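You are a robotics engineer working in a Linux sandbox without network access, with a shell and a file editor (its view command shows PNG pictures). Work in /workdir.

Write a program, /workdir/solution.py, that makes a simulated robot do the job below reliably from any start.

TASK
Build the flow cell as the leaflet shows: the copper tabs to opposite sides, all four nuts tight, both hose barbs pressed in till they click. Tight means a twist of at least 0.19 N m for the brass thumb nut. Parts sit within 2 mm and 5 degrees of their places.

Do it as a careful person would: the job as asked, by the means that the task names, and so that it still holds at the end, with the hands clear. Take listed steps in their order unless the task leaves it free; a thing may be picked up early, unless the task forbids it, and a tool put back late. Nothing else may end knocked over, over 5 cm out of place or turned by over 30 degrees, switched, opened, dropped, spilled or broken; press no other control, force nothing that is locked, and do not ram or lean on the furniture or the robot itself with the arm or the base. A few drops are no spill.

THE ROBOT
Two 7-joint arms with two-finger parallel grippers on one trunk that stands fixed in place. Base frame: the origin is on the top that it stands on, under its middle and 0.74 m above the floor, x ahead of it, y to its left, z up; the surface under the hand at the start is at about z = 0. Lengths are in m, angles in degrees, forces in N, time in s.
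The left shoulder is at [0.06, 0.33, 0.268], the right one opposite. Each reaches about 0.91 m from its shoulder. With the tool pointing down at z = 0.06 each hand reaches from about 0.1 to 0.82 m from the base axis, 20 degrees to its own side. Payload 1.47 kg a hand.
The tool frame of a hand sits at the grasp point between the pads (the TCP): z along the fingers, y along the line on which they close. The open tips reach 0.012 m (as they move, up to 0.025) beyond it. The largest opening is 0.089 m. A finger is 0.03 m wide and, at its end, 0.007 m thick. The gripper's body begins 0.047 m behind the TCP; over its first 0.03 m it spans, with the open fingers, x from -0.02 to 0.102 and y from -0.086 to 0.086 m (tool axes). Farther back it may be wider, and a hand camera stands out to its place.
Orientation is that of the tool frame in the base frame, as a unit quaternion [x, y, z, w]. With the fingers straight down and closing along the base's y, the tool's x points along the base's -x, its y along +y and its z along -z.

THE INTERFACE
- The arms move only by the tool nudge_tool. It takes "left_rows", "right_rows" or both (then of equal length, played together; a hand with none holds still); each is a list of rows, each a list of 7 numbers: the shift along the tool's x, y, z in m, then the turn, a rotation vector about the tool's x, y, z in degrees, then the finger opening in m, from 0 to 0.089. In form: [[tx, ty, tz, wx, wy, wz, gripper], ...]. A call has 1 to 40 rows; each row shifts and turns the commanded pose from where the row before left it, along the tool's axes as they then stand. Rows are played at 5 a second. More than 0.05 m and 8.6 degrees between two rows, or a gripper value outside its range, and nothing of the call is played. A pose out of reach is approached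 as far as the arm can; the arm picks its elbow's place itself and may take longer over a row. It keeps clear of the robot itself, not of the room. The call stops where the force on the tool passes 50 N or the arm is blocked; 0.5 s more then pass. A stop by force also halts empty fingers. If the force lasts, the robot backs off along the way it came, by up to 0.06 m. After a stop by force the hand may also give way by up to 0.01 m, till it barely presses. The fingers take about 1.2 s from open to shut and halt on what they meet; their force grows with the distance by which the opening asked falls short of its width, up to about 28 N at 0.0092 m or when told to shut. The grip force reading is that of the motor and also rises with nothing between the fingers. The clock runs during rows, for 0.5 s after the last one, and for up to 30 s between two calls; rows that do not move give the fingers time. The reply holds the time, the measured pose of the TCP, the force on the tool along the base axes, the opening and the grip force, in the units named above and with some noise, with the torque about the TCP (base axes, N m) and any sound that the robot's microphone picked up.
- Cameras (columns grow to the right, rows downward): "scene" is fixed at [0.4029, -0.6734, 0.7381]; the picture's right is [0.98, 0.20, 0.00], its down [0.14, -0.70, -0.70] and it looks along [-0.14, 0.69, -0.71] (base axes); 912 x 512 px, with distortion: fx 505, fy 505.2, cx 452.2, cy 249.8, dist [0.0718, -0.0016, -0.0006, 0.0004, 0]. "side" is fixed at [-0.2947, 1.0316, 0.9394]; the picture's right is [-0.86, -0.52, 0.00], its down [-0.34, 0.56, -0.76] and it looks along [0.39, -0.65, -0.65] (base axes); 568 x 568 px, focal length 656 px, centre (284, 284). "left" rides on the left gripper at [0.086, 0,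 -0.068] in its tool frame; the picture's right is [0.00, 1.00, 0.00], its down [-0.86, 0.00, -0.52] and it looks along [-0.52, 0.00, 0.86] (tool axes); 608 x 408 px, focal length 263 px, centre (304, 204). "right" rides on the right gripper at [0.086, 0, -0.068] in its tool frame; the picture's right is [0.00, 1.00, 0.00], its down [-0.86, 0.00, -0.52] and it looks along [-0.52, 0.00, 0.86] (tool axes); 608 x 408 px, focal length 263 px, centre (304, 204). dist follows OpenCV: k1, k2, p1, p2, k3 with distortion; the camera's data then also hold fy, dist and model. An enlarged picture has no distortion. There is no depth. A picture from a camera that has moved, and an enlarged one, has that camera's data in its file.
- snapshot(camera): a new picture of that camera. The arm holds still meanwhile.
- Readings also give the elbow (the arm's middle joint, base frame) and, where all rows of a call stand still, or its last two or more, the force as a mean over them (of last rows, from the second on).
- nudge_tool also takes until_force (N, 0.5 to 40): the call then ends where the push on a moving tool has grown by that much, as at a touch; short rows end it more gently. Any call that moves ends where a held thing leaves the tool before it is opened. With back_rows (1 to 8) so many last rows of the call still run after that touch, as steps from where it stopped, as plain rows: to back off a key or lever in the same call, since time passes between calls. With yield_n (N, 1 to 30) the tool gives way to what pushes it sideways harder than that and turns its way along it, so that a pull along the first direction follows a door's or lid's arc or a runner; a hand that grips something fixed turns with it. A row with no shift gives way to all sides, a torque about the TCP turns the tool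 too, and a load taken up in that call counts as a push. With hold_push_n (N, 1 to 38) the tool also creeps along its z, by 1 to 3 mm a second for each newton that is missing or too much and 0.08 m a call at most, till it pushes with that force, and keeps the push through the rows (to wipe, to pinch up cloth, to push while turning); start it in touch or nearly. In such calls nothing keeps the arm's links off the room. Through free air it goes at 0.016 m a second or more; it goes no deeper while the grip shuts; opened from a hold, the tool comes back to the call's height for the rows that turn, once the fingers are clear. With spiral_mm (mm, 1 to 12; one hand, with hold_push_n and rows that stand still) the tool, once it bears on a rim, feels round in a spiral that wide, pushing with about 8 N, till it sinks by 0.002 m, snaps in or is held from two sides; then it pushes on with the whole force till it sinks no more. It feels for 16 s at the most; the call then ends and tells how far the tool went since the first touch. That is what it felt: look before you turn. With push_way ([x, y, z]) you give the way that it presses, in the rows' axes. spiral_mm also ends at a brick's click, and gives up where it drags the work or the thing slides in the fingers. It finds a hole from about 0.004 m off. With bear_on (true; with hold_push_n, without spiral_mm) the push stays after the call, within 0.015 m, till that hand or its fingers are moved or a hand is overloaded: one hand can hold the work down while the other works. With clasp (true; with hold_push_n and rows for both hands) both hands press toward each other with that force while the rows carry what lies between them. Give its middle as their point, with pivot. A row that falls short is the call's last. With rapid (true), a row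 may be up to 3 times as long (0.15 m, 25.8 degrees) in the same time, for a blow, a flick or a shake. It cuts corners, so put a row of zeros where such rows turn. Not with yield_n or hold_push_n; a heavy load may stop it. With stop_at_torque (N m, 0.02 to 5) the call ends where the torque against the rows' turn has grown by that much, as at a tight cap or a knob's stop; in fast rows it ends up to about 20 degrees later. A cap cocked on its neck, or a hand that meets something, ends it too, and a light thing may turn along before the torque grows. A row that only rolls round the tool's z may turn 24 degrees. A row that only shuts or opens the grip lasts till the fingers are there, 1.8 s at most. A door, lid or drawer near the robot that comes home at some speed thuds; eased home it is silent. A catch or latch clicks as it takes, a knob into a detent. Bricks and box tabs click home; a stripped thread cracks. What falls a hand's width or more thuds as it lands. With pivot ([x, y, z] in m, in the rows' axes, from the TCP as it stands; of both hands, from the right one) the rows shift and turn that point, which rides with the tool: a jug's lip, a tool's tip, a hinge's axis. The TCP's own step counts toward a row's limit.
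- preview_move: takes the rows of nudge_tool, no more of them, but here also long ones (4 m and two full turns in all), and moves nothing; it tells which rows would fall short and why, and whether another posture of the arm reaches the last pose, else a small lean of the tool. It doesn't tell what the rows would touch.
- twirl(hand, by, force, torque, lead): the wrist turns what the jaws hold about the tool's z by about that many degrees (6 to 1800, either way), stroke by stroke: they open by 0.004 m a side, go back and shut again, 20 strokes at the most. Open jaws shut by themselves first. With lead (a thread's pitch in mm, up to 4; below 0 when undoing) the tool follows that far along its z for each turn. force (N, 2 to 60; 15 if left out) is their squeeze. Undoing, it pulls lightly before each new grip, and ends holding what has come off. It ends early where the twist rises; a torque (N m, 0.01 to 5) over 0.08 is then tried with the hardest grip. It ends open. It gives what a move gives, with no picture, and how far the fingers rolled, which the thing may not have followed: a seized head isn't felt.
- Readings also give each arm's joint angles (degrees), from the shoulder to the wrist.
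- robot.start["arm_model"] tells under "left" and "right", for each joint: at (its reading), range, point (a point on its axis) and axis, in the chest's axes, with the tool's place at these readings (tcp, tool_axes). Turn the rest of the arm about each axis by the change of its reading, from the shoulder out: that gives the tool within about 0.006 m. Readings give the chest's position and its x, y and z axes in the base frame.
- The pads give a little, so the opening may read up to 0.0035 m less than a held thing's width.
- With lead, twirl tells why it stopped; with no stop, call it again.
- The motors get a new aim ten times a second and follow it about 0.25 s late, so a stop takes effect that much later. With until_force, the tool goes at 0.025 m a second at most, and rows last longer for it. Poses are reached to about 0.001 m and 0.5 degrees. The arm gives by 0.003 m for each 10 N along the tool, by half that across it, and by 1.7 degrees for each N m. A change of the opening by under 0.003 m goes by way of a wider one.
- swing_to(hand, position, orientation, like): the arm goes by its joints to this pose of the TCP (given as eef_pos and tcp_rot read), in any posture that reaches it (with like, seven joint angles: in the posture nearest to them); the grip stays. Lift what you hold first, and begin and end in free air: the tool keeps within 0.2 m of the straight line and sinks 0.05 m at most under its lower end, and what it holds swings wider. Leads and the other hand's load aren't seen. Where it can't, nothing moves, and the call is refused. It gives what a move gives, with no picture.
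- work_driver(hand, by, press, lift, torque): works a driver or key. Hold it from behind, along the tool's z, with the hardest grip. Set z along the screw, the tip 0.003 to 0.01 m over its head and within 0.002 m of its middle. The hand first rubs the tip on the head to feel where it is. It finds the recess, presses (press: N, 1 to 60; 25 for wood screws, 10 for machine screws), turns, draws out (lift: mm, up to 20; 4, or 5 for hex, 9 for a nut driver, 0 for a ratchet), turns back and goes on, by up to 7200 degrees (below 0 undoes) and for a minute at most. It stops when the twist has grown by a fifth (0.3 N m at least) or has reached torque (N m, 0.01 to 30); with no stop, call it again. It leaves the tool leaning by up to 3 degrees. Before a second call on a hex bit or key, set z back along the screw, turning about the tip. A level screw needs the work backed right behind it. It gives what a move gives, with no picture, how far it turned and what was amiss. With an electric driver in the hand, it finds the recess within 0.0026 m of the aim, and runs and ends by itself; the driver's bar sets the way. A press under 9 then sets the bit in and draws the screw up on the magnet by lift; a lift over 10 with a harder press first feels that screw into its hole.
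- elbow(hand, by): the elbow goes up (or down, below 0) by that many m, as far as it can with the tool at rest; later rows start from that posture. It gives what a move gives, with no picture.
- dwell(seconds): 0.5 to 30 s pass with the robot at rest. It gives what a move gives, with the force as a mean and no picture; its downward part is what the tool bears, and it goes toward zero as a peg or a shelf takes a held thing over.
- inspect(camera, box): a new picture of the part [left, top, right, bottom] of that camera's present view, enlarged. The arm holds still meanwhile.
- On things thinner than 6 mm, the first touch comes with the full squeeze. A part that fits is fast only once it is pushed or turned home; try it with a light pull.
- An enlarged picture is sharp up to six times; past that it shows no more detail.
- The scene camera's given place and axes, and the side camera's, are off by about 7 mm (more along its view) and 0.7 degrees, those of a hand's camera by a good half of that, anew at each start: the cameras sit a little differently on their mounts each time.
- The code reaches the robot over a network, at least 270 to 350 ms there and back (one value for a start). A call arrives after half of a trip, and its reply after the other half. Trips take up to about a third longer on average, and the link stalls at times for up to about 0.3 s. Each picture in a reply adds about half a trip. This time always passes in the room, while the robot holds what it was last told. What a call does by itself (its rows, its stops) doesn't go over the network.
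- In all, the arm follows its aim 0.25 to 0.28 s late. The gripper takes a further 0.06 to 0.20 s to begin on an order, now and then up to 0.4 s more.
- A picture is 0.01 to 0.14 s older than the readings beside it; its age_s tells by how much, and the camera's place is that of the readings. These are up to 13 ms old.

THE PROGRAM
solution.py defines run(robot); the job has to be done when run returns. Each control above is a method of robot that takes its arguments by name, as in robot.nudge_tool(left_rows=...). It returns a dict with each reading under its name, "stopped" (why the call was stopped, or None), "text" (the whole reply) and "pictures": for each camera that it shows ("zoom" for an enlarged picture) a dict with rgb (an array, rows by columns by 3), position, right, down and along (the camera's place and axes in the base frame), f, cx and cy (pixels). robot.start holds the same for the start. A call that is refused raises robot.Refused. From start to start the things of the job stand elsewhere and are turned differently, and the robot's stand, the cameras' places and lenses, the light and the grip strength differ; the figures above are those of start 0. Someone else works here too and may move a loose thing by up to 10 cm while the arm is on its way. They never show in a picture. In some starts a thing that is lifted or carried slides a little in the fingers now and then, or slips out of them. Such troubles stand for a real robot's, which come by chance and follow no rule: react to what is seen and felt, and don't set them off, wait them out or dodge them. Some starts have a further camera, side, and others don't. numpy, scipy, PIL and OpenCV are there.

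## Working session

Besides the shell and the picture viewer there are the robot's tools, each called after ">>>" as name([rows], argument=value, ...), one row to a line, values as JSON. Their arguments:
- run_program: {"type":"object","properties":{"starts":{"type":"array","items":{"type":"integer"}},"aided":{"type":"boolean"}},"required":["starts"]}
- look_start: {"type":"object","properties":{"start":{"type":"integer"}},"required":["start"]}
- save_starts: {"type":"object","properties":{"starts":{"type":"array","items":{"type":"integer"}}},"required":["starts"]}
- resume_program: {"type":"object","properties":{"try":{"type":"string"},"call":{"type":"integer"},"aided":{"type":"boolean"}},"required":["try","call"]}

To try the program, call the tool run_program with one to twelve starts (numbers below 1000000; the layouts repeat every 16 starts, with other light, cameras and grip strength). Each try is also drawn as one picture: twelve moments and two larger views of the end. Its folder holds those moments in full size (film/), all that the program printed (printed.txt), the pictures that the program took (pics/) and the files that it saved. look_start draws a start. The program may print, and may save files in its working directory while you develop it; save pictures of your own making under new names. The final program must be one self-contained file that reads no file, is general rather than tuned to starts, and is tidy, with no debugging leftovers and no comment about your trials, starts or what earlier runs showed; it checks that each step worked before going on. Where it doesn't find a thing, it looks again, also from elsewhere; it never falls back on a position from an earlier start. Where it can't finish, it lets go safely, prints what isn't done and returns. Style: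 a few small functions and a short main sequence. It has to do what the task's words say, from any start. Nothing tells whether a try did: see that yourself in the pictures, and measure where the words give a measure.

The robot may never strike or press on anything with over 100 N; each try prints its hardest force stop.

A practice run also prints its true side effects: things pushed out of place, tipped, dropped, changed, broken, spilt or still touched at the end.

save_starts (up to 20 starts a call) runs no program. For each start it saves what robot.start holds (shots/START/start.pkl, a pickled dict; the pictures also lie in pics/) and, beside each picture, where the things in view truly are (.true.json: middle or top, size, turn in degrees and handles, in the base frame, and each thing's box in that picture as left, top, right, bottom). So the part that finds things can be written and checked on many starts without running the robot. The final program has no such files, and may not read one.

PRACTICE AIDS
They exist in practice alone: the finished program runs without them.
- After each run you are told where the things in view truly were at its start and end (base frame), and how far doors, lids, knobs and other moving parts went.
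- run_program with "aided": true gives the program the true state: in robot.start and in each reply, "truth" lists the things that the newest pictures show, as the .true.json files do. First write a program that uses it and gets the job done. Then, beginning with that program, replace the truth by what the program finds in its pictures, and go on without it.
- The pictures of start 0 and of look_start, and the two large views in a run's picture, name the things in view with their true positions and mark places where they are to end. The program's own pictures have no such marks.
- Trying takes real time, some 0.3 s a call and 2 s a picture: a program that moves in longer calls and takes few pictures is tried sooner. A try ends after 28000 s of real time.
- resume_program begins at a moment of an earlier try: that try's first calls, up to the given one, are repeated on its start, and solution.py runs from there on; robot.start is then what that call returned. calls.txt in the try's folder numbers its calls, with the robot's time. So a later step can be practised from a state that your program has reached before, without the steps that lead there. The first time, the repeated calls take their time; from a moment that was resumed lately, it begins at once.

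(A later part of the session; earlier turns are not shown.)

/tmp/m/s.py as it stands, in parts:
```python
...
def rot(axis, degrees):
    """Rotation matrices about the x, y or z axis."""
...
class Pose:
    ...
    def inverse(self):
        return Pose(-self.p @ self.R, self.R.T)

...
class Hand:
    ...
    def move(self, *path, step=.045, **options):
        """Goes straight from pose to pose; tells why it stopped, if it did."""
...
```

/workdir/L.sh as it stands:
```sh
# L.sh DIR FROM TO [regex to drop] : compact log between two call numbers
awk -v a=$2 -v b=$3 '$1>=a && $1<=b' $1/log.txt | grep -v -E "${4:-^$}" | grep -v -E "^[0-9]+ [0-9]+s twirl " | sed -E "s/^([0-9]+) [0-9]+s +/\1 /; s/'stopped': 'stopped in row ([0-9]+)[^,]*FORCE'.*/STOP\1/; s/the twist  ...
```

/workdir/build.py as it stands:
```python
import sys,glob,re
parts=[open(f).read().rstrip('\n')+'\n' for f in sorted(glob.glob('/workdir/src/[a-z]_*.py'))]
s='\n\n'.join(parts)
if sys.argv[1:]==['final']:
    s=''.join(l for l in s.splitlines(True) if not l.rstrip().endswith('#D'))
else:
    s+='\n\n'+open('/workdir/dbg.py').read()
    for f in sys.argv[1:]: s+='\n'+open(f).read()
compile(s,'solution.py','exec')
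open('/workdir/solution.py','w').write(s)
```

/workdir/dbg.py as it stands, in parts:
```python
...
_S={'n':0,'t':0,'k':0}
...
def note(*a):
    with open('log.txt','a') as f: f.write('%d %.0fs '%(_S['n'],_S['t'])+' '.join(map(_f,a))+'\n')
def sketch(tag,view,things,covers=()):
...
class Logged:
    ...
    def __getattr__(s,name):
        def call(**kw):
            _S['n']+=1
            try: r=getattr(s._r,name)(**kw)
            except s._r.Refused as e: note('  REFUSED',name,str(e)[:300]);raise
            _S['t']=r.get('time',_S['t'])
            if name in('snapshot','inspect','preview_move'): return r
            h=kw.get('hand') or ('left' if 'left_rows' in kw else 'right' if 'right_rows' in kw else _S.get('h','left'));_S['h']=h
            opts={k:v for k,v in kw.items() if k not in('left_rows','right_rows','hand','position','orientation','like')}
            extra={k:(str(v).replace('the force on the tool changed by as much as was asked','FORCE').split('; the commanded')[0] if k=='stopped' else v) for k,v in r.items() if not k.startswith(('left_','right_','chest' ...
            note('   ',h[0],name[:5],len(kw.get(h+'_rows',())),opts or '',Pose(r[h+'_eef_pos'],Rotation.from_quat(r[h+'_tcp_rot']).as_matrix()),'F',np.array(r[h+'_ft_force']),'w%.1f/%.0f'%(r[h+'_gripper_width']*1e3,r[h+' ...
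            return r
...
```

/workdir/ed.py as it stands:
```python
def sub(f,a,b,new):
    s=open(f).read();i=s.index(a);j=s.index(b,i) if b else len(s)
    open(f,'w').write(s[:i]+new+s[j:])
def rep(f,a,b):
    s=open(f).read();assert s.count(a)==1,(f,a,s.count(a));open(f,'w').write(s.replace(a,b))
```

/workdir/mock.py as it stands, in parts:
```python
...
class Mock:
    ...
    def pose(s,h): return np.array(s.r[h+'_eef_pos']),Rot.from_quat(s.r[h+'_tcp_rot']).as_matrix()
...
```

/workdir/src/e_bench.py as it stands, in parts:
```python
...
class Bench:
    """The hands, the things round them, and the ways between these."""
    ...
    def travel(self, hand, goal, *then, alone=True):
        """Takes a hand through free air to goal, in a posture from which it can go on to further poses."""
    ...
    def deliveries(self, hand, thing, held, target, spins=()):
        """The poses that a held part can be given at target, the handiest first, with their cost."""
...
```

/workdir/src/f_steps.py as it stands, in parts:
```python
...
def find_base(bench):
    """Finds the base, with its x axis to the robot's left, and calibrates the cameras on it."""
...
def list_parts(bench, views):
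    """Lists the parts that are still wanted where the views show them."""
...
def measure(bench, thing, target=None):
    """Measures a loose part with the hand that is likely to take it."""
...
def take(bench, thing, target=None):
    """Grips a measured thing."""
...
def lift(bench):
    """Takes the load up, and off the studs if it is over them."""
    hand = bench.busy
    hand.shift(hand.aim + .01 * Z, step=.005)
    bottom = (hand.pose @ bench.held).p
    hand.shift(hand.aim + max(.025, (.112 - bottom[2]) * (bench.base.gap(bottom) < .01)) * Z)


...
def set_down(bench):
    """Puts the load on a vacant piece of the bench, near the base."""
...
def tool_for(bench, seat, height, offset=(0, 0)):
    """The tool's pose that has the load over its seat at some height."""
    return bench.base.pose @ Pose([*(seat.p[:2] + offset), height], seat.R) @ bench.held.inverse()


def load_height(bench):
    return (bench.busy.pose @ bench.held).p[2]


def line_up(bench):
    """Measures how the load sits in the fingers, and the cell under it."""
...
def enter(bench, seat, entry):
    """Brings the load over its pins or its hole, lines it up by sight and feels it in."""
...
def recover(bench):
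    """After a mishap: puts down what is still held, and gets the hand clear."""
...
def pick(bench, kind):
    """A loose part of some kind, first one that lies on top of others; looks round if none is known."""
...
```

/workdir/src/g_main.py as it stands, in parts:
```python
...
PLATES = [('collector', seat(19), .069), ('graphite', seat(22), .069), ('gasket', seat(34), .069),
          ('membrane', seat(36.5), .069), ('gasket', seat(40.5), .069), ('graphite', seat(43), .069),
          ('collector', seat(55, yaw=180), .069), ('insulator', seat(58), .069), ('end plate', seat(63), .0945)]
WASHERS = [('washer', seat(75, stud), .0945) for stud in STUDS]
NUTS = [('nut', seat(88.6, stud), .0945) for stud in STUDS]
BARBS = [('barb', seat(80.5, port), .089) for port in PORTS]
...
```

```bash
cd /workdir && for s in 0 9; do echo == $s; W=200 sh L.sh runs/023_start$s 700 1200 'sighted|preview' | grep -E "twirl" | sed -E 's/F \[[^]]*\] //' ; done; grep twirl runs/023_start2/log.txt | sed -n '2p;4p;24p' | cut -c1-900
```

```text
== 0
812 r twirl 0 {'torque': 0.05} (277.0 132.4 118.6 y-89.8 t0.1) w38.7/0 {'fingers rolled': 1140.0, 'strokes': 7} 
815 r twirl 0 {'torque': 0.05} (277.2 132.2 116.3 y-90.6 t0.3) w38.4/0 {'fingers rolled': 900.0, 'strokes': 7} 
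818 r twirl 0 {'torque': 0.05} (277.0 131.8 116.2 y109.9 t0.7) w38.6/0 {'stopped': 'TWIST', 'fingers rolled': 39.0, 'strokes': 2} 
826 r twirl 0 {'torque': 0.05} (340.2 36.6 122.7 y104.8 t0.7) w38.7/0 {'stopped': 'TWIST', 'fingers rolled': 2.0, 'strokes': 2} 
834 r twirl 0 {'torque': 0.05} (342.6 28.0 117.7 y-100.8 t1.1) w38.2/0 {'fingers rolled': 1150.0, 'strokes': 7} 
851 r twirl 0 {'torque': 0.05} (342.6 28.2 116.6 y3.7 t0.6) w38.6/0 {'fingers rolled': 865.0, 'strokes': 7} 
854 r twirl 0 {'torque': 0.05} (342.1 28.5 114.9 y-24.2 t0.2) w38.9/0 {'stopped': 'TWIST', 'fingers rolled': 13.0, 'strokes': 2} 
862 r twirl 0 {'torque': 0.05} (342.7 131.4 121.5 y70.8 t0.1) w38.4/0 {'stopped': 'TWIST', 'fingers rolled': 170.0, 'strokes': 4} 
870 r twirl 0 {'torque': 0.05} (342.8 131.7 118.4 y-100.0 t0.6) w38.5/0 {'fingers rolled': 1150.0, 'strokes': 7} 
873 r twirl 0 {'torque': 0.05} (342.8 131.8 116.1 y50.9 t0.5) w38.2/0 {'stopped': 'TWIST', 'fingers rolled': 777.0, 'strokes': 8} 
883 l twirl 0 {'torque': 0.05} (277.0 27.8 118.3 y102.2 t0.5) w38.3/0 {'fingers rolled': 1040.0, 'strokes': 7} 
886 l twirl 0 {'torque': 0.05} (276.7 28.5 114.6 y102.3 t0.2) w38.6/0 {'fingers rolled': 900.0, 'strokes': 7} 
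889 l twirl 0 {'torque': 0.05} (276.4 27.8 115.3 y-169.2 t0.3) w38.3/0 {'stopped': 'TWIST', 'fingers rolled': 63.0, 'strokes': 3} 
899 r twirl 0 {'torque': 0.25} (276.8 131.9 113.7 y-40.3 t0.3) w39.7/0 {'stopped': 'TWIST', 'fingers rolled': 179.0, 'strokes': 3} 
907 r twirl 0 {'torque': 0.25} (342.8 28.2 112.9 y70.0 t0.1) w38.4/0 {'stopped': 'TWIST', 'fingers rolled': 223.0, 'strokes': 4} 
915 r twirl 0 {'torque': 0.25} (342.3 132.0 115.7 y24.8 t0.7) w38.2/0 {'stopped': 'TWIST', 'fingers rolled': 273.0, 'strokes': 6} 
925 l twirl 0 {'torque': 0.25} (276.8 28.0 114.1 y105.9 t0.3) w39.4/0 {'stopped': 'TWIST', 'fingers rolled': 118.0, 'strokes': 3} 
936 r twirl 0 {'torque': 0.25} (277.0 131.6 114.4 y162.6 t0.4) w38.3/0 {'stopped': 'TWIST', 'fingers rolled': 37.0, 'strokes': 2} 
944 r twirl 0 {'torque': 0.25} (342.7 28.1 114.3 y80.9 t0.2) w39.1/0 {'stopped': 'TWIST', 'fingers rolled': 21.0, 'strokes': 2} 
952 r twirl 0 {'torque': 0.25} (342.4 132.6 114.9 y116.1 t0.5) w38.3/0 {'stopped': 'TWIST', 'fingers rolled': 1.0, 'strokes': 2} 
962 l twirl 0 {'torque': 0.25} (276.7 27.9 113.2 y-121.6 t0.3) w39.3/0 {'stopped': 'TWIST', 'fingers rolled': 47.0, 'strokes': 2} 
972 r twirl 0 {'torque': 0.25} (277.4 131.4 114.0 y131.5 t0.0) w39.5/0 {'stopped': 'TWIST', 'fingers rolled': 17.0, 'strokes': 2} 
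1048 r twirl 0 {'torque': 0.25} (342.7 28.0 114.3 y-76.1 t0.3) w39.3/0 {'stopped': 'TWIST', 'fingers rolled': 37.0, 'strokes': 2} 
1056 r twirl 0 {'torque': 0.25} (342.3 132.2 115.5 y144.8 t0.6) w38.4/0 {'stopped': 'TWIST', 'fingers rolled': 1.0, 'strokes': 2} 
1066 l twirl 0 {'torque': 0.25} (276.0 27.5 113.5 y-148.1 t0.0) w38.3/0 {'stopped': 'TWIST', 'fingers rolled': 17.0, 'strokes': 2} 
== 9
985 l twirl 0 {'torque': 0.05} (226.6 382.3 120.4 y-19.3 t0.2) w38.3/0 {'stopped': 'TWIST', 'fingers rolled': 292.0, 'strokes': 7} 
994 l twirl 0 {'torque': 0.05} (227.1 382.5 115.7 y-119.7 t0.5) w38.1/0 {'fingers rolled': 930.0, 'strokes': 6} 
997 l twirl 0 {'torque': 0.05} (226.6 382.0 115.5 y-25.7 t0.9) w38.4/0 {'stopped': 'TWIST', 'fingers rolled': 434.0, 'strokes': 6} 
1008 r twirl 0 {'torque': 0.05} (293.1 277.9 118.0 y-89.5 t0.6) w38.7/0 {'fingers rolled': 930.0, 'strokes': 6} 
1011 r twirl 0 {'torque': 0.05} (293.0 278.6 117.3 y-99.7 t0.7) w39.1/0 {'fingers rolled': 910.0, 'strokes': 6} 
1014 r twirl 0 {'torque': 0.05} (292.9 278.4 114.6 y-42.5 t0.4) w38.6/0 {'stopped': 'TWIST', 'fingers rolled': 327.0, 'strokes': 4} 
1024 l twirl 0 {'torque': 0.05} (293.7 382.7 115.3 y-160.5 t0.5) w38.6/0 {'fingers rolled': 1210.0, 'strokes': 7} 
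1027 l twirl 0 {'torque': 0.05} (292.4 382.1 114.8 y-18.6 t0.5) w39.4/0 {'stopped': 'TWIST', 'fingers rolled': 444.0, 'strokes': 5} 
1035 l twirl 0 {'torque': 0.05} (227.3 278.1 117.2 y-159.7 t0.3) w38.2/0 {'fingers rolled': 970.0, 'strokes': 6} 
1038 l twirl 0 {'torque': 0.05} (226.7 278.1 115.6 y-160.4 t0.5) w38.5/0 {'fingers rolled': 900.0, 'strokes': 6} 
1041 l twirl 0 {'torque': 0.05} (227.5 278.3 114.4 y-87.1 t0.7) w38.4/0 {'stopped': 'TWIST', 'fingers rolled': 315.0, 'strokes': 6} 
1049 l twirl 0 {'torque': 0.25} (227.0 383.5 116.0 y76.6 t0.4) w38.3/0 {'stopped': 'TWIST', 'fingers rolled': 2.0, 'strokes': 2} 
1060 r twirl 0 {'torque': 0.25} (293.0 278.2 113.6 y-53.7 t0.3) w39.6/0 {'stopped': 'TWIST', 'fingers rolled': 224.0, 'strokes': 3} 
1071 l twirl 0 {'torque': 0.25} (292.4 382.7 115.5 y-54.6 t0.4) w38.3/0 {'stopped': 'TWIST', 'fingers rolled': 21.0, 'strokes': 2} 
1079 l twirl 0 {'torque': 0.25} (227.0 278.3 114.6 y-128.2 t0.3) w37.9/0 {'stopped': 'TWIST', 'fingers rolled': 232.0, 'strokes': 3} 
1088 l twirl 0 {'torque': 0.25} (227.0 382.1 115.7 y73.7 t0.5) w39.8/0 {'stopped': 'TWIST', 'fingers rolled': 2.0, 'strokes': 2} 
1099 r twirl 0 {'torque': 0.25} (293.0 278.3 113.9 y-84.5 t0.2) w38.4/0 {'stopped': 'TWIST', 'fingers rolled': 21.0, 'strokes': 2} 
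1109 l twirl 0 {'torque': 0.25} (292.7 381.7 118.0 y-111.8 t0.1) w39.6/0 {'stopped': 'TWIST', 'fingers rolled': 17.0, 'strokes': 2} 
1117 l twirl 0 {'torque': 0.25} (227.2 277.3 115.1 y-96.6 t0.2) w38.6/0 {'stopped': 'TWIST', 'fingers rolled': 2.0, 'strokes': 2} 
1260 2190s twirl -0.06, 0.07, -0.07] | left_wrist_torque: [0.01, 0.0, -0.02] | left_gripper_width: 0.0316 | left_gripper_force: 0.0 | left_joint angles: [-68.7, -30.9, 2.3, 126.0, 1.3, 84.6, -1.8] | left_elbow: [0.0252, 0.2311, 0.5472] | right_eef_pos: [0.2769, 0.3322, 0.1202] | right_tcp_rot: [0.767, -0.642, 0.003, -0.007] | right_ft_force: [0.8, 0.3, 0.3] | right_mean force: [0.18, -0.19, -0.07] | right_wrist_torque: [-0.01, -0.03, -0.01] | right_gripper_width: 0.0384 | right_gripper_force: 0.0 | right_joint angles: [75.0, 54.4, -6.0, 53.4, 4.5, 71.8, 150.1] | right_elbow: [0.1332, -0.0721, 0.3967] | chest position: [0.0001, 0.0001, 0.268] | chest axes: [[1.0, 0.0, 0.0], [0.0, 1.0, 0.0], [0.0, 0.0, 1.0]] | fingers rolled: 1010.0 | strokes: 7
1263 2257s twirl 01] | left_gripper_width: 0.0316 | left_gripper_force: 0.0 | left_joint angles: [-68.6, -30.9, 2.3, 126.0, 1.3, 84.6, -1.8] | left_elbow: [0.0228, 0.2306, 0.5451] | right_eef_pos: [0.2768, 0.3318, 0.1178] | right_tcp_rot: [0.974, 0.226, -0.009, 0.0] | right_ft_force: [-0.8, -0.6, 0.5] | right_mean force: [0.15, -0.03, 0.08] | right_wrist_torque: [0.01, 0.01, 0.04] | right_gripper_width: 0.0383 | right_gripper_force: 0.1 | right_joint angles: [67.7, 56.2, 8.2, 50.5, -6.2, 74.1, 48.0] | right_elbow: [0.1571, -0.0744, 0.3892] | chest position: [0.0001, 0.0001, 0.268] | chest axes: [[1.0, 0.0, 0.0], [0.0, 1.0, 0.0], [0.0, 0.0, 1.0]] | fingers rolled: 655.0 | strokes: 7 | stopped: the twist at the wrist rose to the torque asked for
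1340 2842s twirl gripper_width: 0.0356 | left_gripper_force: 0.0 | left_joint angles: [-34.9, -34.0, -21.4, 125.4, -11.8, 86.6, 12.9] | left_elbow: [-0.0515, 0.2755, 0.539] | right_eef_pos: [0.2768, 0.2278, 0.1168] | right_tcp_rot: [-0.612, 0.791, -0.001, 0.002] | right_ft_force: [-0.1, -0.4, -0.9] | right_mean force: [-0.09, 0.04, -0.06] | right_wrist_torque: [0.02, 0.01, 0.0] | right_gripper_width: 0.0383 | right_gripper_force: 0.1 | right_joint angles: [73.9, 31.0, -6.3, 93.4, 3.7, 55.7, 171.1] | right_elbow: [0.1182, -0.1421, 0.4938] | chest position: [0.0001, 0.0001, 0.268] | chest axes: [[1.0, 0.0, 0.0], [0.0, 1.0, 0.0], [0.0, 0.0, 1.0]] | fingers rolled: 123.0 | strokes: 3 | stopped: the twist at the wrist rose to the torque asked for
```

View /workdir/runs/023_start2/film.png

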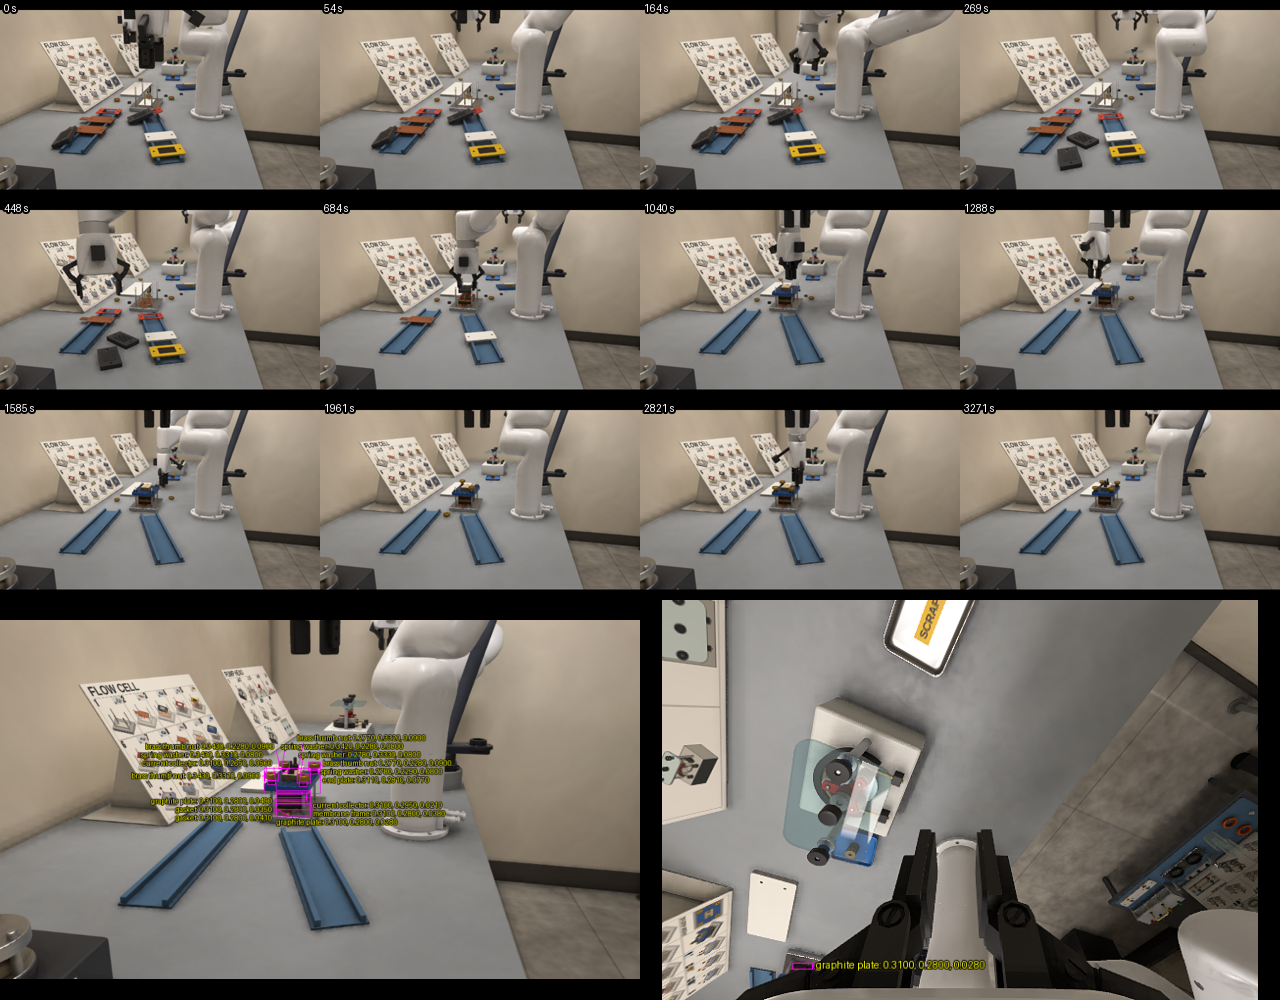

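```bash
cd /workdir && cp -r src src_v2 && python3 - <<'E'
from ed import rep
rep('dbg.py',"f.write('%d %.0fs '%(_S['n'],_S['t'])","f.write('%d %.0fs '%(_S['n'],_S['t'])") 
rep('dbg.py',"            _S['n']+=1\n","            _S['n']+=1\n            with open('clock.txt','a') as f: f.write('%d %s %.2f %.2f %.2f\\n'%(_S['n'],name,_S['t'],_time.time(),_time.process_time()))\n")
E
cat > exp4.py <<'E'
def circle(hand, centre, radius, phase=0, **options):
    return hand.move(*[centre + rot('z', phase + a) @ X * radius for a in range(0, 361, 45)], **options)

def where(bench):
    return bench.base.pose.inverse() @ bench.busy.pose @ bench.held

def trials(bench, kind, seat, entry, plans):
    rng = np.random.default_rng(1)
    thing = pick(bench, kind)
    measure(bench, thing, bench.base.pose @ seat)
    take(bench, thing, bench.base.pose @ seat)
    hand = bench.busy
    seat = bench.base.pose.inverse() @ bench.deliveries(hand, thing, bench.held, bench.base.pose @ seat)[0][1]
    lift(bench)
    bench.travel(hand, tool_for(bench, seat, .112), tool_for(bench, seat, .08))
    line_up(bench)
    for i, (how, r) in enumerate(plans):
        offset = (rot('z', rng.uniform(0, 360)) @ X)[:2] * r / 1000
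        hand.move(tool_for(bench, seat, entry + .008), step=.005)
        if i % 2 == 0:
            line_up(bench)
        goal = tool_for(bench, seat, entry + .002, offset)
        hand.move(goal)
        deep = goal + -.007 * Z
        hand.move(deep, step=.001, until_force=10)
        first, k = where(bench), 0
        inside = lambda: load_height(bench) < entry - .0035
        if not inside():
            if how == 'push':
                k = 1
                hand.move(goal + -.011 * Z, step=.001, until_force=20)
            elif how in ('circle', 'circleuf'):
                for k, radius in enumerate((.001, .0016, .0022, .0028), 1):
                    circle(hand, deep, radius, **({'until_force': 4} if how == 'circleuf' else {}))
                    if inside():
                        break
            elif how == 'spiral':
                k = 1
                r_ = hand.call('nudge_tool', **{hand.name + '_rows': [[0] * 6 + [0]] * 2}, hold_push_n=6, spiral_mm=3)
                note('spiraltext', r_['text'][-400:].replace('\n', ' | '))
        note('RESULT', kind, how, r, 'first', first, 'stage', k, 'in' if inside() else 'OUT', where(bench), hand.force)
        hand.move(hand.aim + .003 * Z, step=.002)
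    hand.move(tool_for(bench, seat, entry + .012), step=.005)
    set_down(bench)

def plate_trials(bench):
    kind, seat, entry = PLATES[-1]
    thing = pick(bench, kind)
    measure(bench, thing, bench.base.pose @ seat)
    take(bench, thing, bench.base.pose @ seat)
    hand = bench.busy
    seat = bench.base.pose.inverse() @ bench.deliveries(hand, thing, bench.held, bench.base.pose @ seat)[0][1]
    enter(bench, seat, entry)
    for offset in np.array([(0, 0), (0, 1.3), (0, -1.3), (1.3, 0), (-1.3, 0), (1, 1), (-1, -1), (0, 0)]) / 1000:
        hand.move(tool_for(bench, seat, .072, offset), step=.003)
        hand.move(tool_for(bench, seat, .058, offset), step=.001, until_force=5)
        first, f1 = where(bench), hand.force
        if load_height(bench) > .061:
            hand.move(tool_for(bench, seat, .058, offset), step=.001, until_force=15)
            note('harder', where(bench), hand.force)
        if load_height(bench) > .061:
            circle(hand, tool_for(bench, seat, .06), .001)
        note('RESULT', kind, offset * 1e3, first, f1, 'then', where(bench), hand.force)
    hand.move(tool_for(bench, seat, .11), step=.004)
    set_down(bench)

def run(robot):
    robot = Logged(robot)
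    bench = Bench(robot)
    bench.wanted = [kind for kind, _, _ in PLATES + WASHERS + NUTS + BARBS]
    list_parts(bench, find_base(bench))
    radii = (0, .6, 1.2, 1.8, 0, 1.2)
    for step, args in ((trials, (*WASHERS[0], [(h, r) for r in radii for h in ('push', 'circle', 'circleuf')])),
                       (trials, (*NUTS[1], [(h, r) for r in radii[:4] for h in ('push', 'circle', 'circleuf')] + [('spiral', r) for r in (1.2, 1.8, 2.4, 1.2)])),
                       (plate_trials, ())):
        try:
            step(bench, *args)
        except Trouble as e:
            note('TROUBLE', e)
            recover(bench)
E
python3 build.py exp4.py
```

```text
(no output)
```

>>> run_program(starts=[0,2])

```text
start 0: the program ran to its end; ended at 640 s after 340 calls; force stops 0; side effects: none; picture: runs/024_start0/film.png
truly, at the start (base frame, m): current collector middle [0.458, 0.421, 0.016], turned -2.0 degrees; graphite plate middle [0.34, 0.547, 0.006], turned 158.0 degrees; gasket middle [0.438, 0.251, 0.015], turned -2.0 degrees; membrane frame middle [0.179, 0.512, 0.016], turned 13.0 degrees; gasket middle [0.237, 0.264, 0.015], turned 13.0 degrees; graphite plate middle [0.595, 0.442, 0.006], turned -164.0 degrees; current collector middle [0.456, 0.336, 0.016], turned -2.0 degrees; insulator plate middle [0.198, 0.429, 0.017], turned 13.0 degrees; end plate middle [0.155, -0.167, 0.013], turned 130.0 degrees; spring washer middle [0.467, 0.172, 0.004], turned -32.0 degrees; spring washer middle [0.488, 0.011, 0.004], turned -104.0 degrees; spring washer middle [0.493, -0.073, 0.004], turned -111.0 degrees; spring washer middle [0.25, -0.038, 0.004], turned -32.0 degrees; brass thumb nut middle [0.413, 0.136, 0.007], turned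 14.0 degrees; brass thumb nut middle [0.354, 0.204, 0.007], turned -172.0 degrees; brass thumb nut middle [0.423, 0.084, 0.007], turned 14.0 degrees
truly, at the end (base frame, m): current collector middle [0.458, 0.421, 0.016], turned -2.0 degrees; graphite plate middle [0.34, 0.547, 0.006], turned 158.0 degrees; gasket middle [0.438, 0.251, 0.015], turned -2.0 degrees; membrane frame middle [0.179, 0.512, 0.016], turned 13.0 degrees; gasket middle [0.237, 0.264, 0.015], turned 13.0 degrees; graphite plate middle [0.595, 0.442, 0.006], turned -164.0 degrees; current collector middle [0.456, 0.336, 0.016], turned -2.0 degrees; insulator plate middle [0.198, 0.429, 0.017], turned 13.0 degrees; end plate middle [0.3, -0.169, 0.017], turned 59.0 degrees; spring washer middle [0.467, 0.172, 0.004], turned -32.0 degrees; spring washer middle [0.298, -0.093, 0.004], turned 164.0 degrees; spring washer middle [0.493, -0.073, 0.004], turned -111.0 degrees; spring washer middle [0.25, -0.038, 0.004], turned -32.0 degrees; brass thumb nut middle [0.413, 0.136, 0.007], turned 14.0 degrees; brass thumb nut middle [0.354, 0.204, 0.007], turned -172.0 degrees; brass thumb nut middle [0.423, 0.084, 0.007], turned 14.0 degrees

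start 2: the program ran to its end; ended at 702 s after 384 calls; force stops 0; side effects: none; picture: runs/024_start2/film.png
truly, at the start (base frame, m): current collector middle [0.431, 0.58, 0.016], turned 3.0 degrees; graphite plate middle [0.465, 0.641, 0.016], turned 107.0 degrees; gasket middle [0.426, 0.41, 0.015], turned 3.0 degrees; membrane frame middle [0.159, 0.665, 0.016], turned 23.0 degrees; gasket middle [0.261, 0.431, 0.026], turned 23.0 degrees; graphite plate middle [0.293, 0.45, 0.021], turned 27.0 degrees; current collector middle [0.436, 0.496, 0.016], turned 3.0 degrees; insulator plate middle [0.192, 0.587, 0.017], turned 23.0 degrees; end plate middle [0.162, -0.065, 0.013], turned 20.0 degrees; spring washer middle [0.188, 0.077, 0.004], turned 20.0 degrees; spring washer middle [0.31, 0.029, 0.004], turned 20.0 degrees; spring washer middle [0.396, 0.257, 0.004], turned 33.0 degrees; spring washer middle [0.257, 0.122, 0.004], turned -6.0 degrees; brass thumb nut middle [0.334, 0.154, 0.007], turned -88.0 degrees; brass thumb nut middle [0.47, -0.192, 0.007], turned 161.0 degrees; brass thumb nut middle [0.46, 0.24, 0.007], turned 144.0 degrees
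truly, at the end (base frame, m): current collector middle [0.431, 0.58, 0.016], turned 3.0 degrees; graphite plate middle [0.465, 0.641, 0.016], turned 107.0 degrees; gasket middle [0.426, 0.41, 0.015], turned 3.0 degrees; membrane frame middle [0.159, 0.665, 0.016], turned 23.0 degrees; gasket middle [0.261, 0.431, 0.026], turned 23.0 degrees; graphite plate middle [0.293, 0.45, 0.021], turned 27.0 degrees; current collector middle [0.436, 0.496, 0.016], turned 3.0 degrees; insulator plate middle [0.192, 0.587, 0.017], turned 23.0 degrees; end plate middle [0.399, -0.249, 0.019], turned -30.0 degrees; spring washer middle [0.3, -0.089, 0.004], turned 41.0 degrees; spring washer middle [0.31, 0.029, 0.004], turned 20.0 degrees; spring washer middle [0.396, 0.257, 0.004], turned 33.0 degrees; spring washer middle [0.257, 0.122, 0.004], turned -6.0 degrees; brass thumb nut middle [0.334, 0.154, 0.007], turned -88.0 degrees; brass thumb nut middle [0.47, -0.192, 0.007], turned 161.0 degrees; brass thumb nut middle [0.46, 0.24, 0.007], turned 144.0 degrees
```

```bash
cd /workdir; for s in 0 2; do echo == $s; grep -E "RESULT|TROUBLE|harder|spiraltext" runs/024_start$s/log.txt | sed -E 's/ y-?[0-9.]+ t[0-9.]+//g; s/spiraltext.*chest axes[^|]*\|/spiraltext/' | cut -c1-260; done; python3 - <<'E'
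import collections
for s in (0,2):
    L=[l.split() for l in open(f'/workdir/runs/024_start{s}/clock.txt')]
    d=collections.defaultdict(lambda:[0,0,0,0])
    for a,b in zip(L,L[1:]):
        e=d[a[1]];e[0]+=1
        for k in (2,3,4): e[k-1]+=float(b[k])-float(a[k])
    print({k:[round(x) for x in v] for k,v in d.items()})
E
```

```text
== 0
104 208s RESULT washer push 0 first (52.6 33.2 89.9) stage 0 in (52.6 33.2 89.9) [-0.6  0.  -1.1]
108 215s RESULT washer circle 0 first (52.6 33.2 89.6) stage 0 in (52.6 33.2 89.6) [-0.4 -0.3 -0.1]
113 222s RESULT washer circleuf 0 first (52.2 33.1 88.3) stage 0 in (52.2 33.1 88.3) [1.  0.2 0.2]
117 228s RESULT washer push 0.600 first (52.6 33.2 90.0) stage 0 in (52.6 33.2 90.0) [ 1.1  0.3 -0.4]
122 236s RESULT washer circle 0.600 first (52.1 34.1 89.2) stage 0 in (52.1 34.1 89.2) [ 0.1 -0.8 -0.5]
126 243s RESULT washer circleuf 0.600 first (51.9 33.5 88.9) stage 0 in (51.9 33.5 88.9) [ 0.8 -0.5  0.5]
132 253s RESULT washer push 1.200 first (53.7 31.3 94.5) stage 1 OUT (54.4 29.8 92.5) [ 0.7 -1.1 13.2]
136 260s RESULT washer circle 1.200 first (51.4 33.2 88.6) stage 0 in (51.4 33.2 88.6) [ 1.3  1.8 -0.2]
141 267s RESULT washer circleuf 1.200 first (51.8 33.9 90.2) stage 0 in (51.8 33.9 90.2) [-0.6  3.   1.3]
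146 277s RESULT washer push 1.800 first (54.6 32.9 94.8) stage 1 OUT (55.1 30.9 92.8) [ 0.3 -3.8 13.3]
155 296s RESULT washer circle 1.800 first (53.0 31.8 92.3) stage 4 in (52.8 26.7 89.4) [ 1.4 -0.9  7.1]
159 302s RESULT washer circleuf 1.800 first (51.4 34.2 89.2) stage 0 in (51.4 34.2 89.2) [-1.8  2.5  3.3]
165 312s RESULT washer push 0 first (52.0 32.2 92.3) stage 1 in (52.0 32.2 90.7) [-1.1 -4.1 14.1]
169 319s RESULT washer circle 0 first (51.8 32.9 90.7) stage 0 in (51.8 32.9 90.7) [1.1 0.1 5.5]
174 327s RESULT washer circleuf 0 first (51.9 32.4 90.1) stage 0 in (51.9 32.4 90.1) [ 2.9 -0.9  2.4]
178 334s RESULT washer push 1.200 first (51.6 32.3 90.4) stage 0 in (51.6 32.3 90.4) [2.3 1.2 2.9]
187 353s RESULT washer circle 1.200 first (53.2 33.6 95.4) stage 4 in (51.8 33.7 88.5) [-2.3 -4.7  8.8]
191 359s RESULT washer circleuf 1.200 first (51.8 33.7 88.7) stage 0 in (51.8 33.7 88.7) [-1.  -1.4  4.5]
226 427s RESULT nut push 0 first (-52.6 -33.5 94.2) stage 1 in (-52.4 -34.9 90.3) [-2.4 -5.1 11.8]
230 434s RESULT nut circle 0 first (-52.0 -32.9 88.9) stage 0 in (-52.0 -32.9 88.9) [ 0.1  1.5 -0.8]
235 441s RESULT nut circleuf 0 first (-50.8 -32.3 90.6) stage 0 in (-50.8 -32.3 90.6) [-1.   2.1  1.6]
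240 450s RESULT nut push 0.600 first (-51.6 -33.4 92.0) stage 1 in (-50.2 -32.5 88.5) [-4.5 -0.6 10.6]
246 460s RESULT nut circle 0.600 first (-52.7 -33.5 91.7) stage 1 in (-51.2 -32.9 88.9) [-1.8  3.4  1.2]
250 467s RESULT nut circleuf 0.600 first (-52.7 -33.3 90.5) stage 0 in (-52.7 -33.3 90.5) [ 1.2 -0.8  1.5]
255 475s RESULT nut push 1.200 first (-51.8 -34.1 90.8) stage 0 in (-51.8 -34.1 90.8) [-3.5 -2.7  3.9]
260 484s RESULT nut circle 1.200 first (-52.4 -33.4 91.3) stage 1 in (-52.2 -33.4 90.1) [1.9 1.4 4.9]
265 492s RESULT nut circleuf 1.200 first (-53.9 -34.2 90.7) stage 0 in (-53.9 -34.2 90.7) [ 0.4 -1.5  4.6]
269 499s RESULT nut push 1.800 first (-50.3 -32.9 89.3) stage 0 in (-50.3 -32.9 89.3) [-1.3  2.6  0.3]
276 512s RESULT nut circle 1.800 first (-52.9 -35.6 91.3) stage 2 in (-51.5 -33.3 89.0) [-5.1  2.1  2.5]
280 519s RESULT nut circleuf 1.800 first (-53.7 -33.5 89.8) stage 0 in (-53.7 -33.5 89.8) [0.4 1.  0.6]
285 527s RESULT nut spiral 1.200 first (-53.3 -33.6 89.5) stage 0 in (-53.3 -33.6 89.5) [ 0.8 -0.9  3.6]
289 534s RESULT nut spiral 1.800 first (-52.1 -35.6 90.3) stage 0 in (-52.1 -35.6 90.3) [-1.1 -3.4  3.1]
295 559s spiraltext  | right_gripper_width: 0.0253 | right_gripper_force: 27.3 | right_joint angles: [-63.6, -18.7, 110.1, 127.0, 29.0, 51.7, 97.3] | right_elbow: [0.0546, -0.2086, 0.5389] | right joints allow a turn about the tool's z of: [100.0, -280.0] | th
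295 559s RESULT nut spiral 2.400 first (-53.2 -33.7 91.7) stage 1 in (-53.7 -33.5 89.5) [0.9 0.1 3.3]
299 566s RESULT nut spiral 1.200 first (-53.7 -33.3 89.9) stage 0 in (-53.7 -33.3 89.9) [ 1.4 -0.7  1.7]
330 622s TROUBLE the base is not made out
== 2
106 208s RESULT washer push 0 first (53.4 33.5 89.8) stage 0 in (53.4 33.5 89.8) [-1.4 -1.6  0.2]
111 218s RESULT washer circle 0 first (52.4 32.7 94.0) stage 1 in (52.3 33.6 88.1) [-1.9  0.3  1.3]
116 225s RESULT washer circleuf 0 first (52.3 33.8 88.6) stage 0 in (52.3 33.8 88.6) [-2.5  0.1 -0.8]
121 234s RESULT washer push 0.600 first (53.4 33.4 94.0) stage 1 in (53.1 33.9 84.4) [-2.3 -1.   0.8]
126 242s RESULT washer circle 0.600 first (53.1 33.8 89.5) stage 0 in (53.1 33.8 89.5) [-2.6 -0.5  1. ]
134 254s RESULT washer circleuf 0.600 first (52.7 32.5 94.9) stage 4 OUT (53.0 31.7 94.7) [-0.4 -0.4  0.3]
140 263s RESULT washer push 1.200 first (54.5 31.8 94.7) stage 1 OUT (54.6 30.7 93.6) [-0.9 -0.7 11.4]
144 270s RESULT washer circle 1.200 first (52.3 34.2 86.8) stage 0 in (52.3 34.2 86.8) [ 0.5  2.4 -0.4]
149 277s RESULT washer circleuf 1.200 first (52.3 33.4 90.5) stage 0 in (52.3 33.4 90.5) [-0.4  3.3 -0.4]
153 284s RESULT washer push 1.800 first (52.2 33.3 89.8) stage 0 in (52.2 33.3 89.8) [ 0.6  0.1 -0.2]
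158 291s RESULT washer circle 1.800 first (52.7 33.2 89.4) stage 0 in (52.7 33.2 89.4) [-3.7  0.1  0.6]
166 304s RESULT washer circleuf 1.800 first (51.9 31.3 94.7) stage 4 OUT (52.6 31.4 94.4) [-0.5  0.1  1. ]
171 312s RESULT washer push 0 first (52.5 34.4 89.8) stage 0 in (52.5 34.4 89.8) [-0.7 -0.4 -0.6]
175 318s RESULT washer circle 0 first (52.8 33.9 88.8) stage 0 in (52.8 33.9 88.8) [-0.2 -0.6  0.1]
180 326s RESULT washer circleuf 0 first (52.5 34.1 89.6) stage 0 in (52.5 34.1 89.6) [-0.5 -0.2 -0.8]
185 334s RESULT washer push 1.200 first (51.6 33.8 91.1) stage 1 in (52.2 34.0 86.7) [-0.4  3.2 -0.1]
190 342s RESULT washer circle 1.200 first (52.5 33.5 89.4) stage 0 in (52.5 33.5 89.4) [ 0.9 -0.4  0.8]
194 349s RESULT washer circleuf 1.200 first (52.2 33.7 89.9) stage 0 in (52.2 33.7 89.9) [ 2.1 -0.2  0. ]
231 413s RESULT nut push 0 first (-53.0 -31.6 88.6) stage 0 in (-53.0 -31.6 88.6) [-1.8 -2.1  1. ]
237 426s RESULT nut circle 0 first (-51.3 -33.6 93.7) stage 2 in (-53.1 -31.5 86.8) [-4.4 -1.   2.6]
245 441s RESULT nut circleuf 0 first (-52.3 -34.8 92.7) stage 3 in (-54.6 -31.5 88.2) [-0.6  0.4  0.3]
250 450s RESULT nut push 0.600 first (-50.7 -34.1 92.2) stage 1 in (-49.9 -35.6 90.9) [1.4 1.4 9.4]
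255 458s RESULT nut circle 0.600 first (-52.8 -33.7 90.9) stage 0 in (-52.8 -33.7 90.9) [1.3 0.5 3.6]
259 465s RESULT nut circleuf 0.600 first (-53.0 -32.9 90.4) stage 0 in (-53.0 -32.9 90.4) [-0.8 -1.9  5.5]
265 475s RESULT nut push 1.200 first (-51.5 -34.0 94.2) stage 1 OUT (-50.2 -35.9 92.7) [ 1.1 -0.7  9.6]
270 484s RESULT nut circle 1.200 first (-53.0 -32.6 93.7) stage 1 in (-53.1 -32.0 87.0) [-0.7  1.5  3.1]
279 498s RESULT nut circleuf 1.200 first (-53.7 -34.4 93.3) stage 4 OUT (-52.7 -35.6 92.9) [-0.6 -0.2  0.1]
284 507s RESULT nut push 1.800 first (-49.8 -32.6 93.0) stage 1 OUT (-49.2 -33.7 92.4) [-0.1 -1.1 11.1]
289 514s RESULT nut circle 1.800 first (-52.8 -34.2 89.1) stage 0 in (-52.8 -34.2 89.1) [ 0.2 -0.6 -0.5]
293 521s RESULT nut circleuf 1.800 first (-53.8 -34.2 88.8) stage 0 in (-53.8 -34.2 88.8) [-1.7  1.6  1.1]
298 528s RESULT nut spiral 1.200 first (-52.6 -32.9 90.0) stage 0 in (-52.6 -32.9 90.0) [4.4 0.  0.1]
302 536s RESULT nut spiral 1.800 first (-52.4 -33.1 89.1) stage 0 in (-52.4 -33.1 89.1) [-0.2 -0.2  0.7]
308 548s spiraltext stopped in row 2 (right hand): it sank and bears again, or is held from two sides; the commanded pose is now the measured one
308 548s RESULT nut spiral 2.400 first (-52.1 -31.8 95.9) stage 1 in (-53.0 -32.9 89.9) [0.1 0.8 1.6]
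312 554s RESULT nut spiral 1.200 first (-53.4 -33.1 90.7) stage 0 in (-53.4 -33.1 90.7) [0.4 1.1 0.3]
352 625s harder (-0.0 0.4 57.9) [ 0.4  0.9 -4. ]
352 625s RESULT end plate [0. 0.] (0.9 -0.4 65.2) [-0.1  0.4 -2.5] then (-0.0 0.4 57.9) [ 0.4  0.9 -4. ]
355 633s harder (1.1 1.0 65.1) [ 1.8 -1.6  5.3]
356 635s RESULT end plate [0.  1.3] (-0.2 0.9 67.0) [ 3.3  1.9 -5.5] then (1.4 1.0 65.0) [-0.7 -1.2  4.9]
359 642s harder (1.1 -0.7 65.0) [-2.8 -1.   5.3]
360 645s RESULT end plate [ 0.  -1.3] (0.0 -0.7 65.3) [-0.7  0.8 -2.1] then (-0.1 -0.7 57.7) [-2.2  1.9 -3.5]
362 651s RESULT end plate [1.3 0. ] (-0.2 -0.6 57.2) [-0.2 -0.1 -3.6] then (-0.2 -0.6 57.2) [-0.2 -0.1 -3.6]
365 658s harder (-0.1 0.0 60.5) [-1.1  4.9 -2.1]
365 658s RESULT end plate [-1.3  0. ] (-0.4 0.1 67.5) [ 0.   4.5 -4.4] then (-0.1 0.0 60.5) [-1.1  4.9 -2.1]
368 666s harder (-0.4 0.6 57.3) [-0.3 -0.3 -4.2]
368 666s RESULT end plate [1. 1.] (-0.4 0.7 68.5) [-0.3  1.2 -3.3] then (-0.4 0.6 57.3) [-0.3 -0.3 -4.2]
371 674s harder (-0.5 -0.7 64.9) [-0.7  0.3  6.1]
372 676s RESULT end plate [-1. -1.] (-0.6 -0.7 65.2) [-1.5  2.  -3.6] then (-0.1 -0.6 64.8) [-5.5 -6.  10.1]
375 683s harder (-0.2 0.4 56.8) [-0.6  3.9 -4.3]
375 683s RESULT end plate [0. 0.] (-0.6 -0.5 64.9) [-0.2  5.3 -5.3] then (-0.2 0.4 56.8) [-0.6  3.9 -4.3]
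{'preview_move': [43, 0, 106, 0], 'nudge_tool': [236, 637, 1365, 4], 'snapshot': [20, 0, 50, 5], 'inspect': [39, 0, 107, 36], 'elbow': [1, 2, 2, 0]}
{'preview_move': [43, 0, 62, 0], 'nudge_tool': [277, 670, 1458, 3], 'snapshot': [20, 0, 50, 5], 'inspect': [40, 0, 109, 32], 'elbow': [3, 30, 55, 0]}
```

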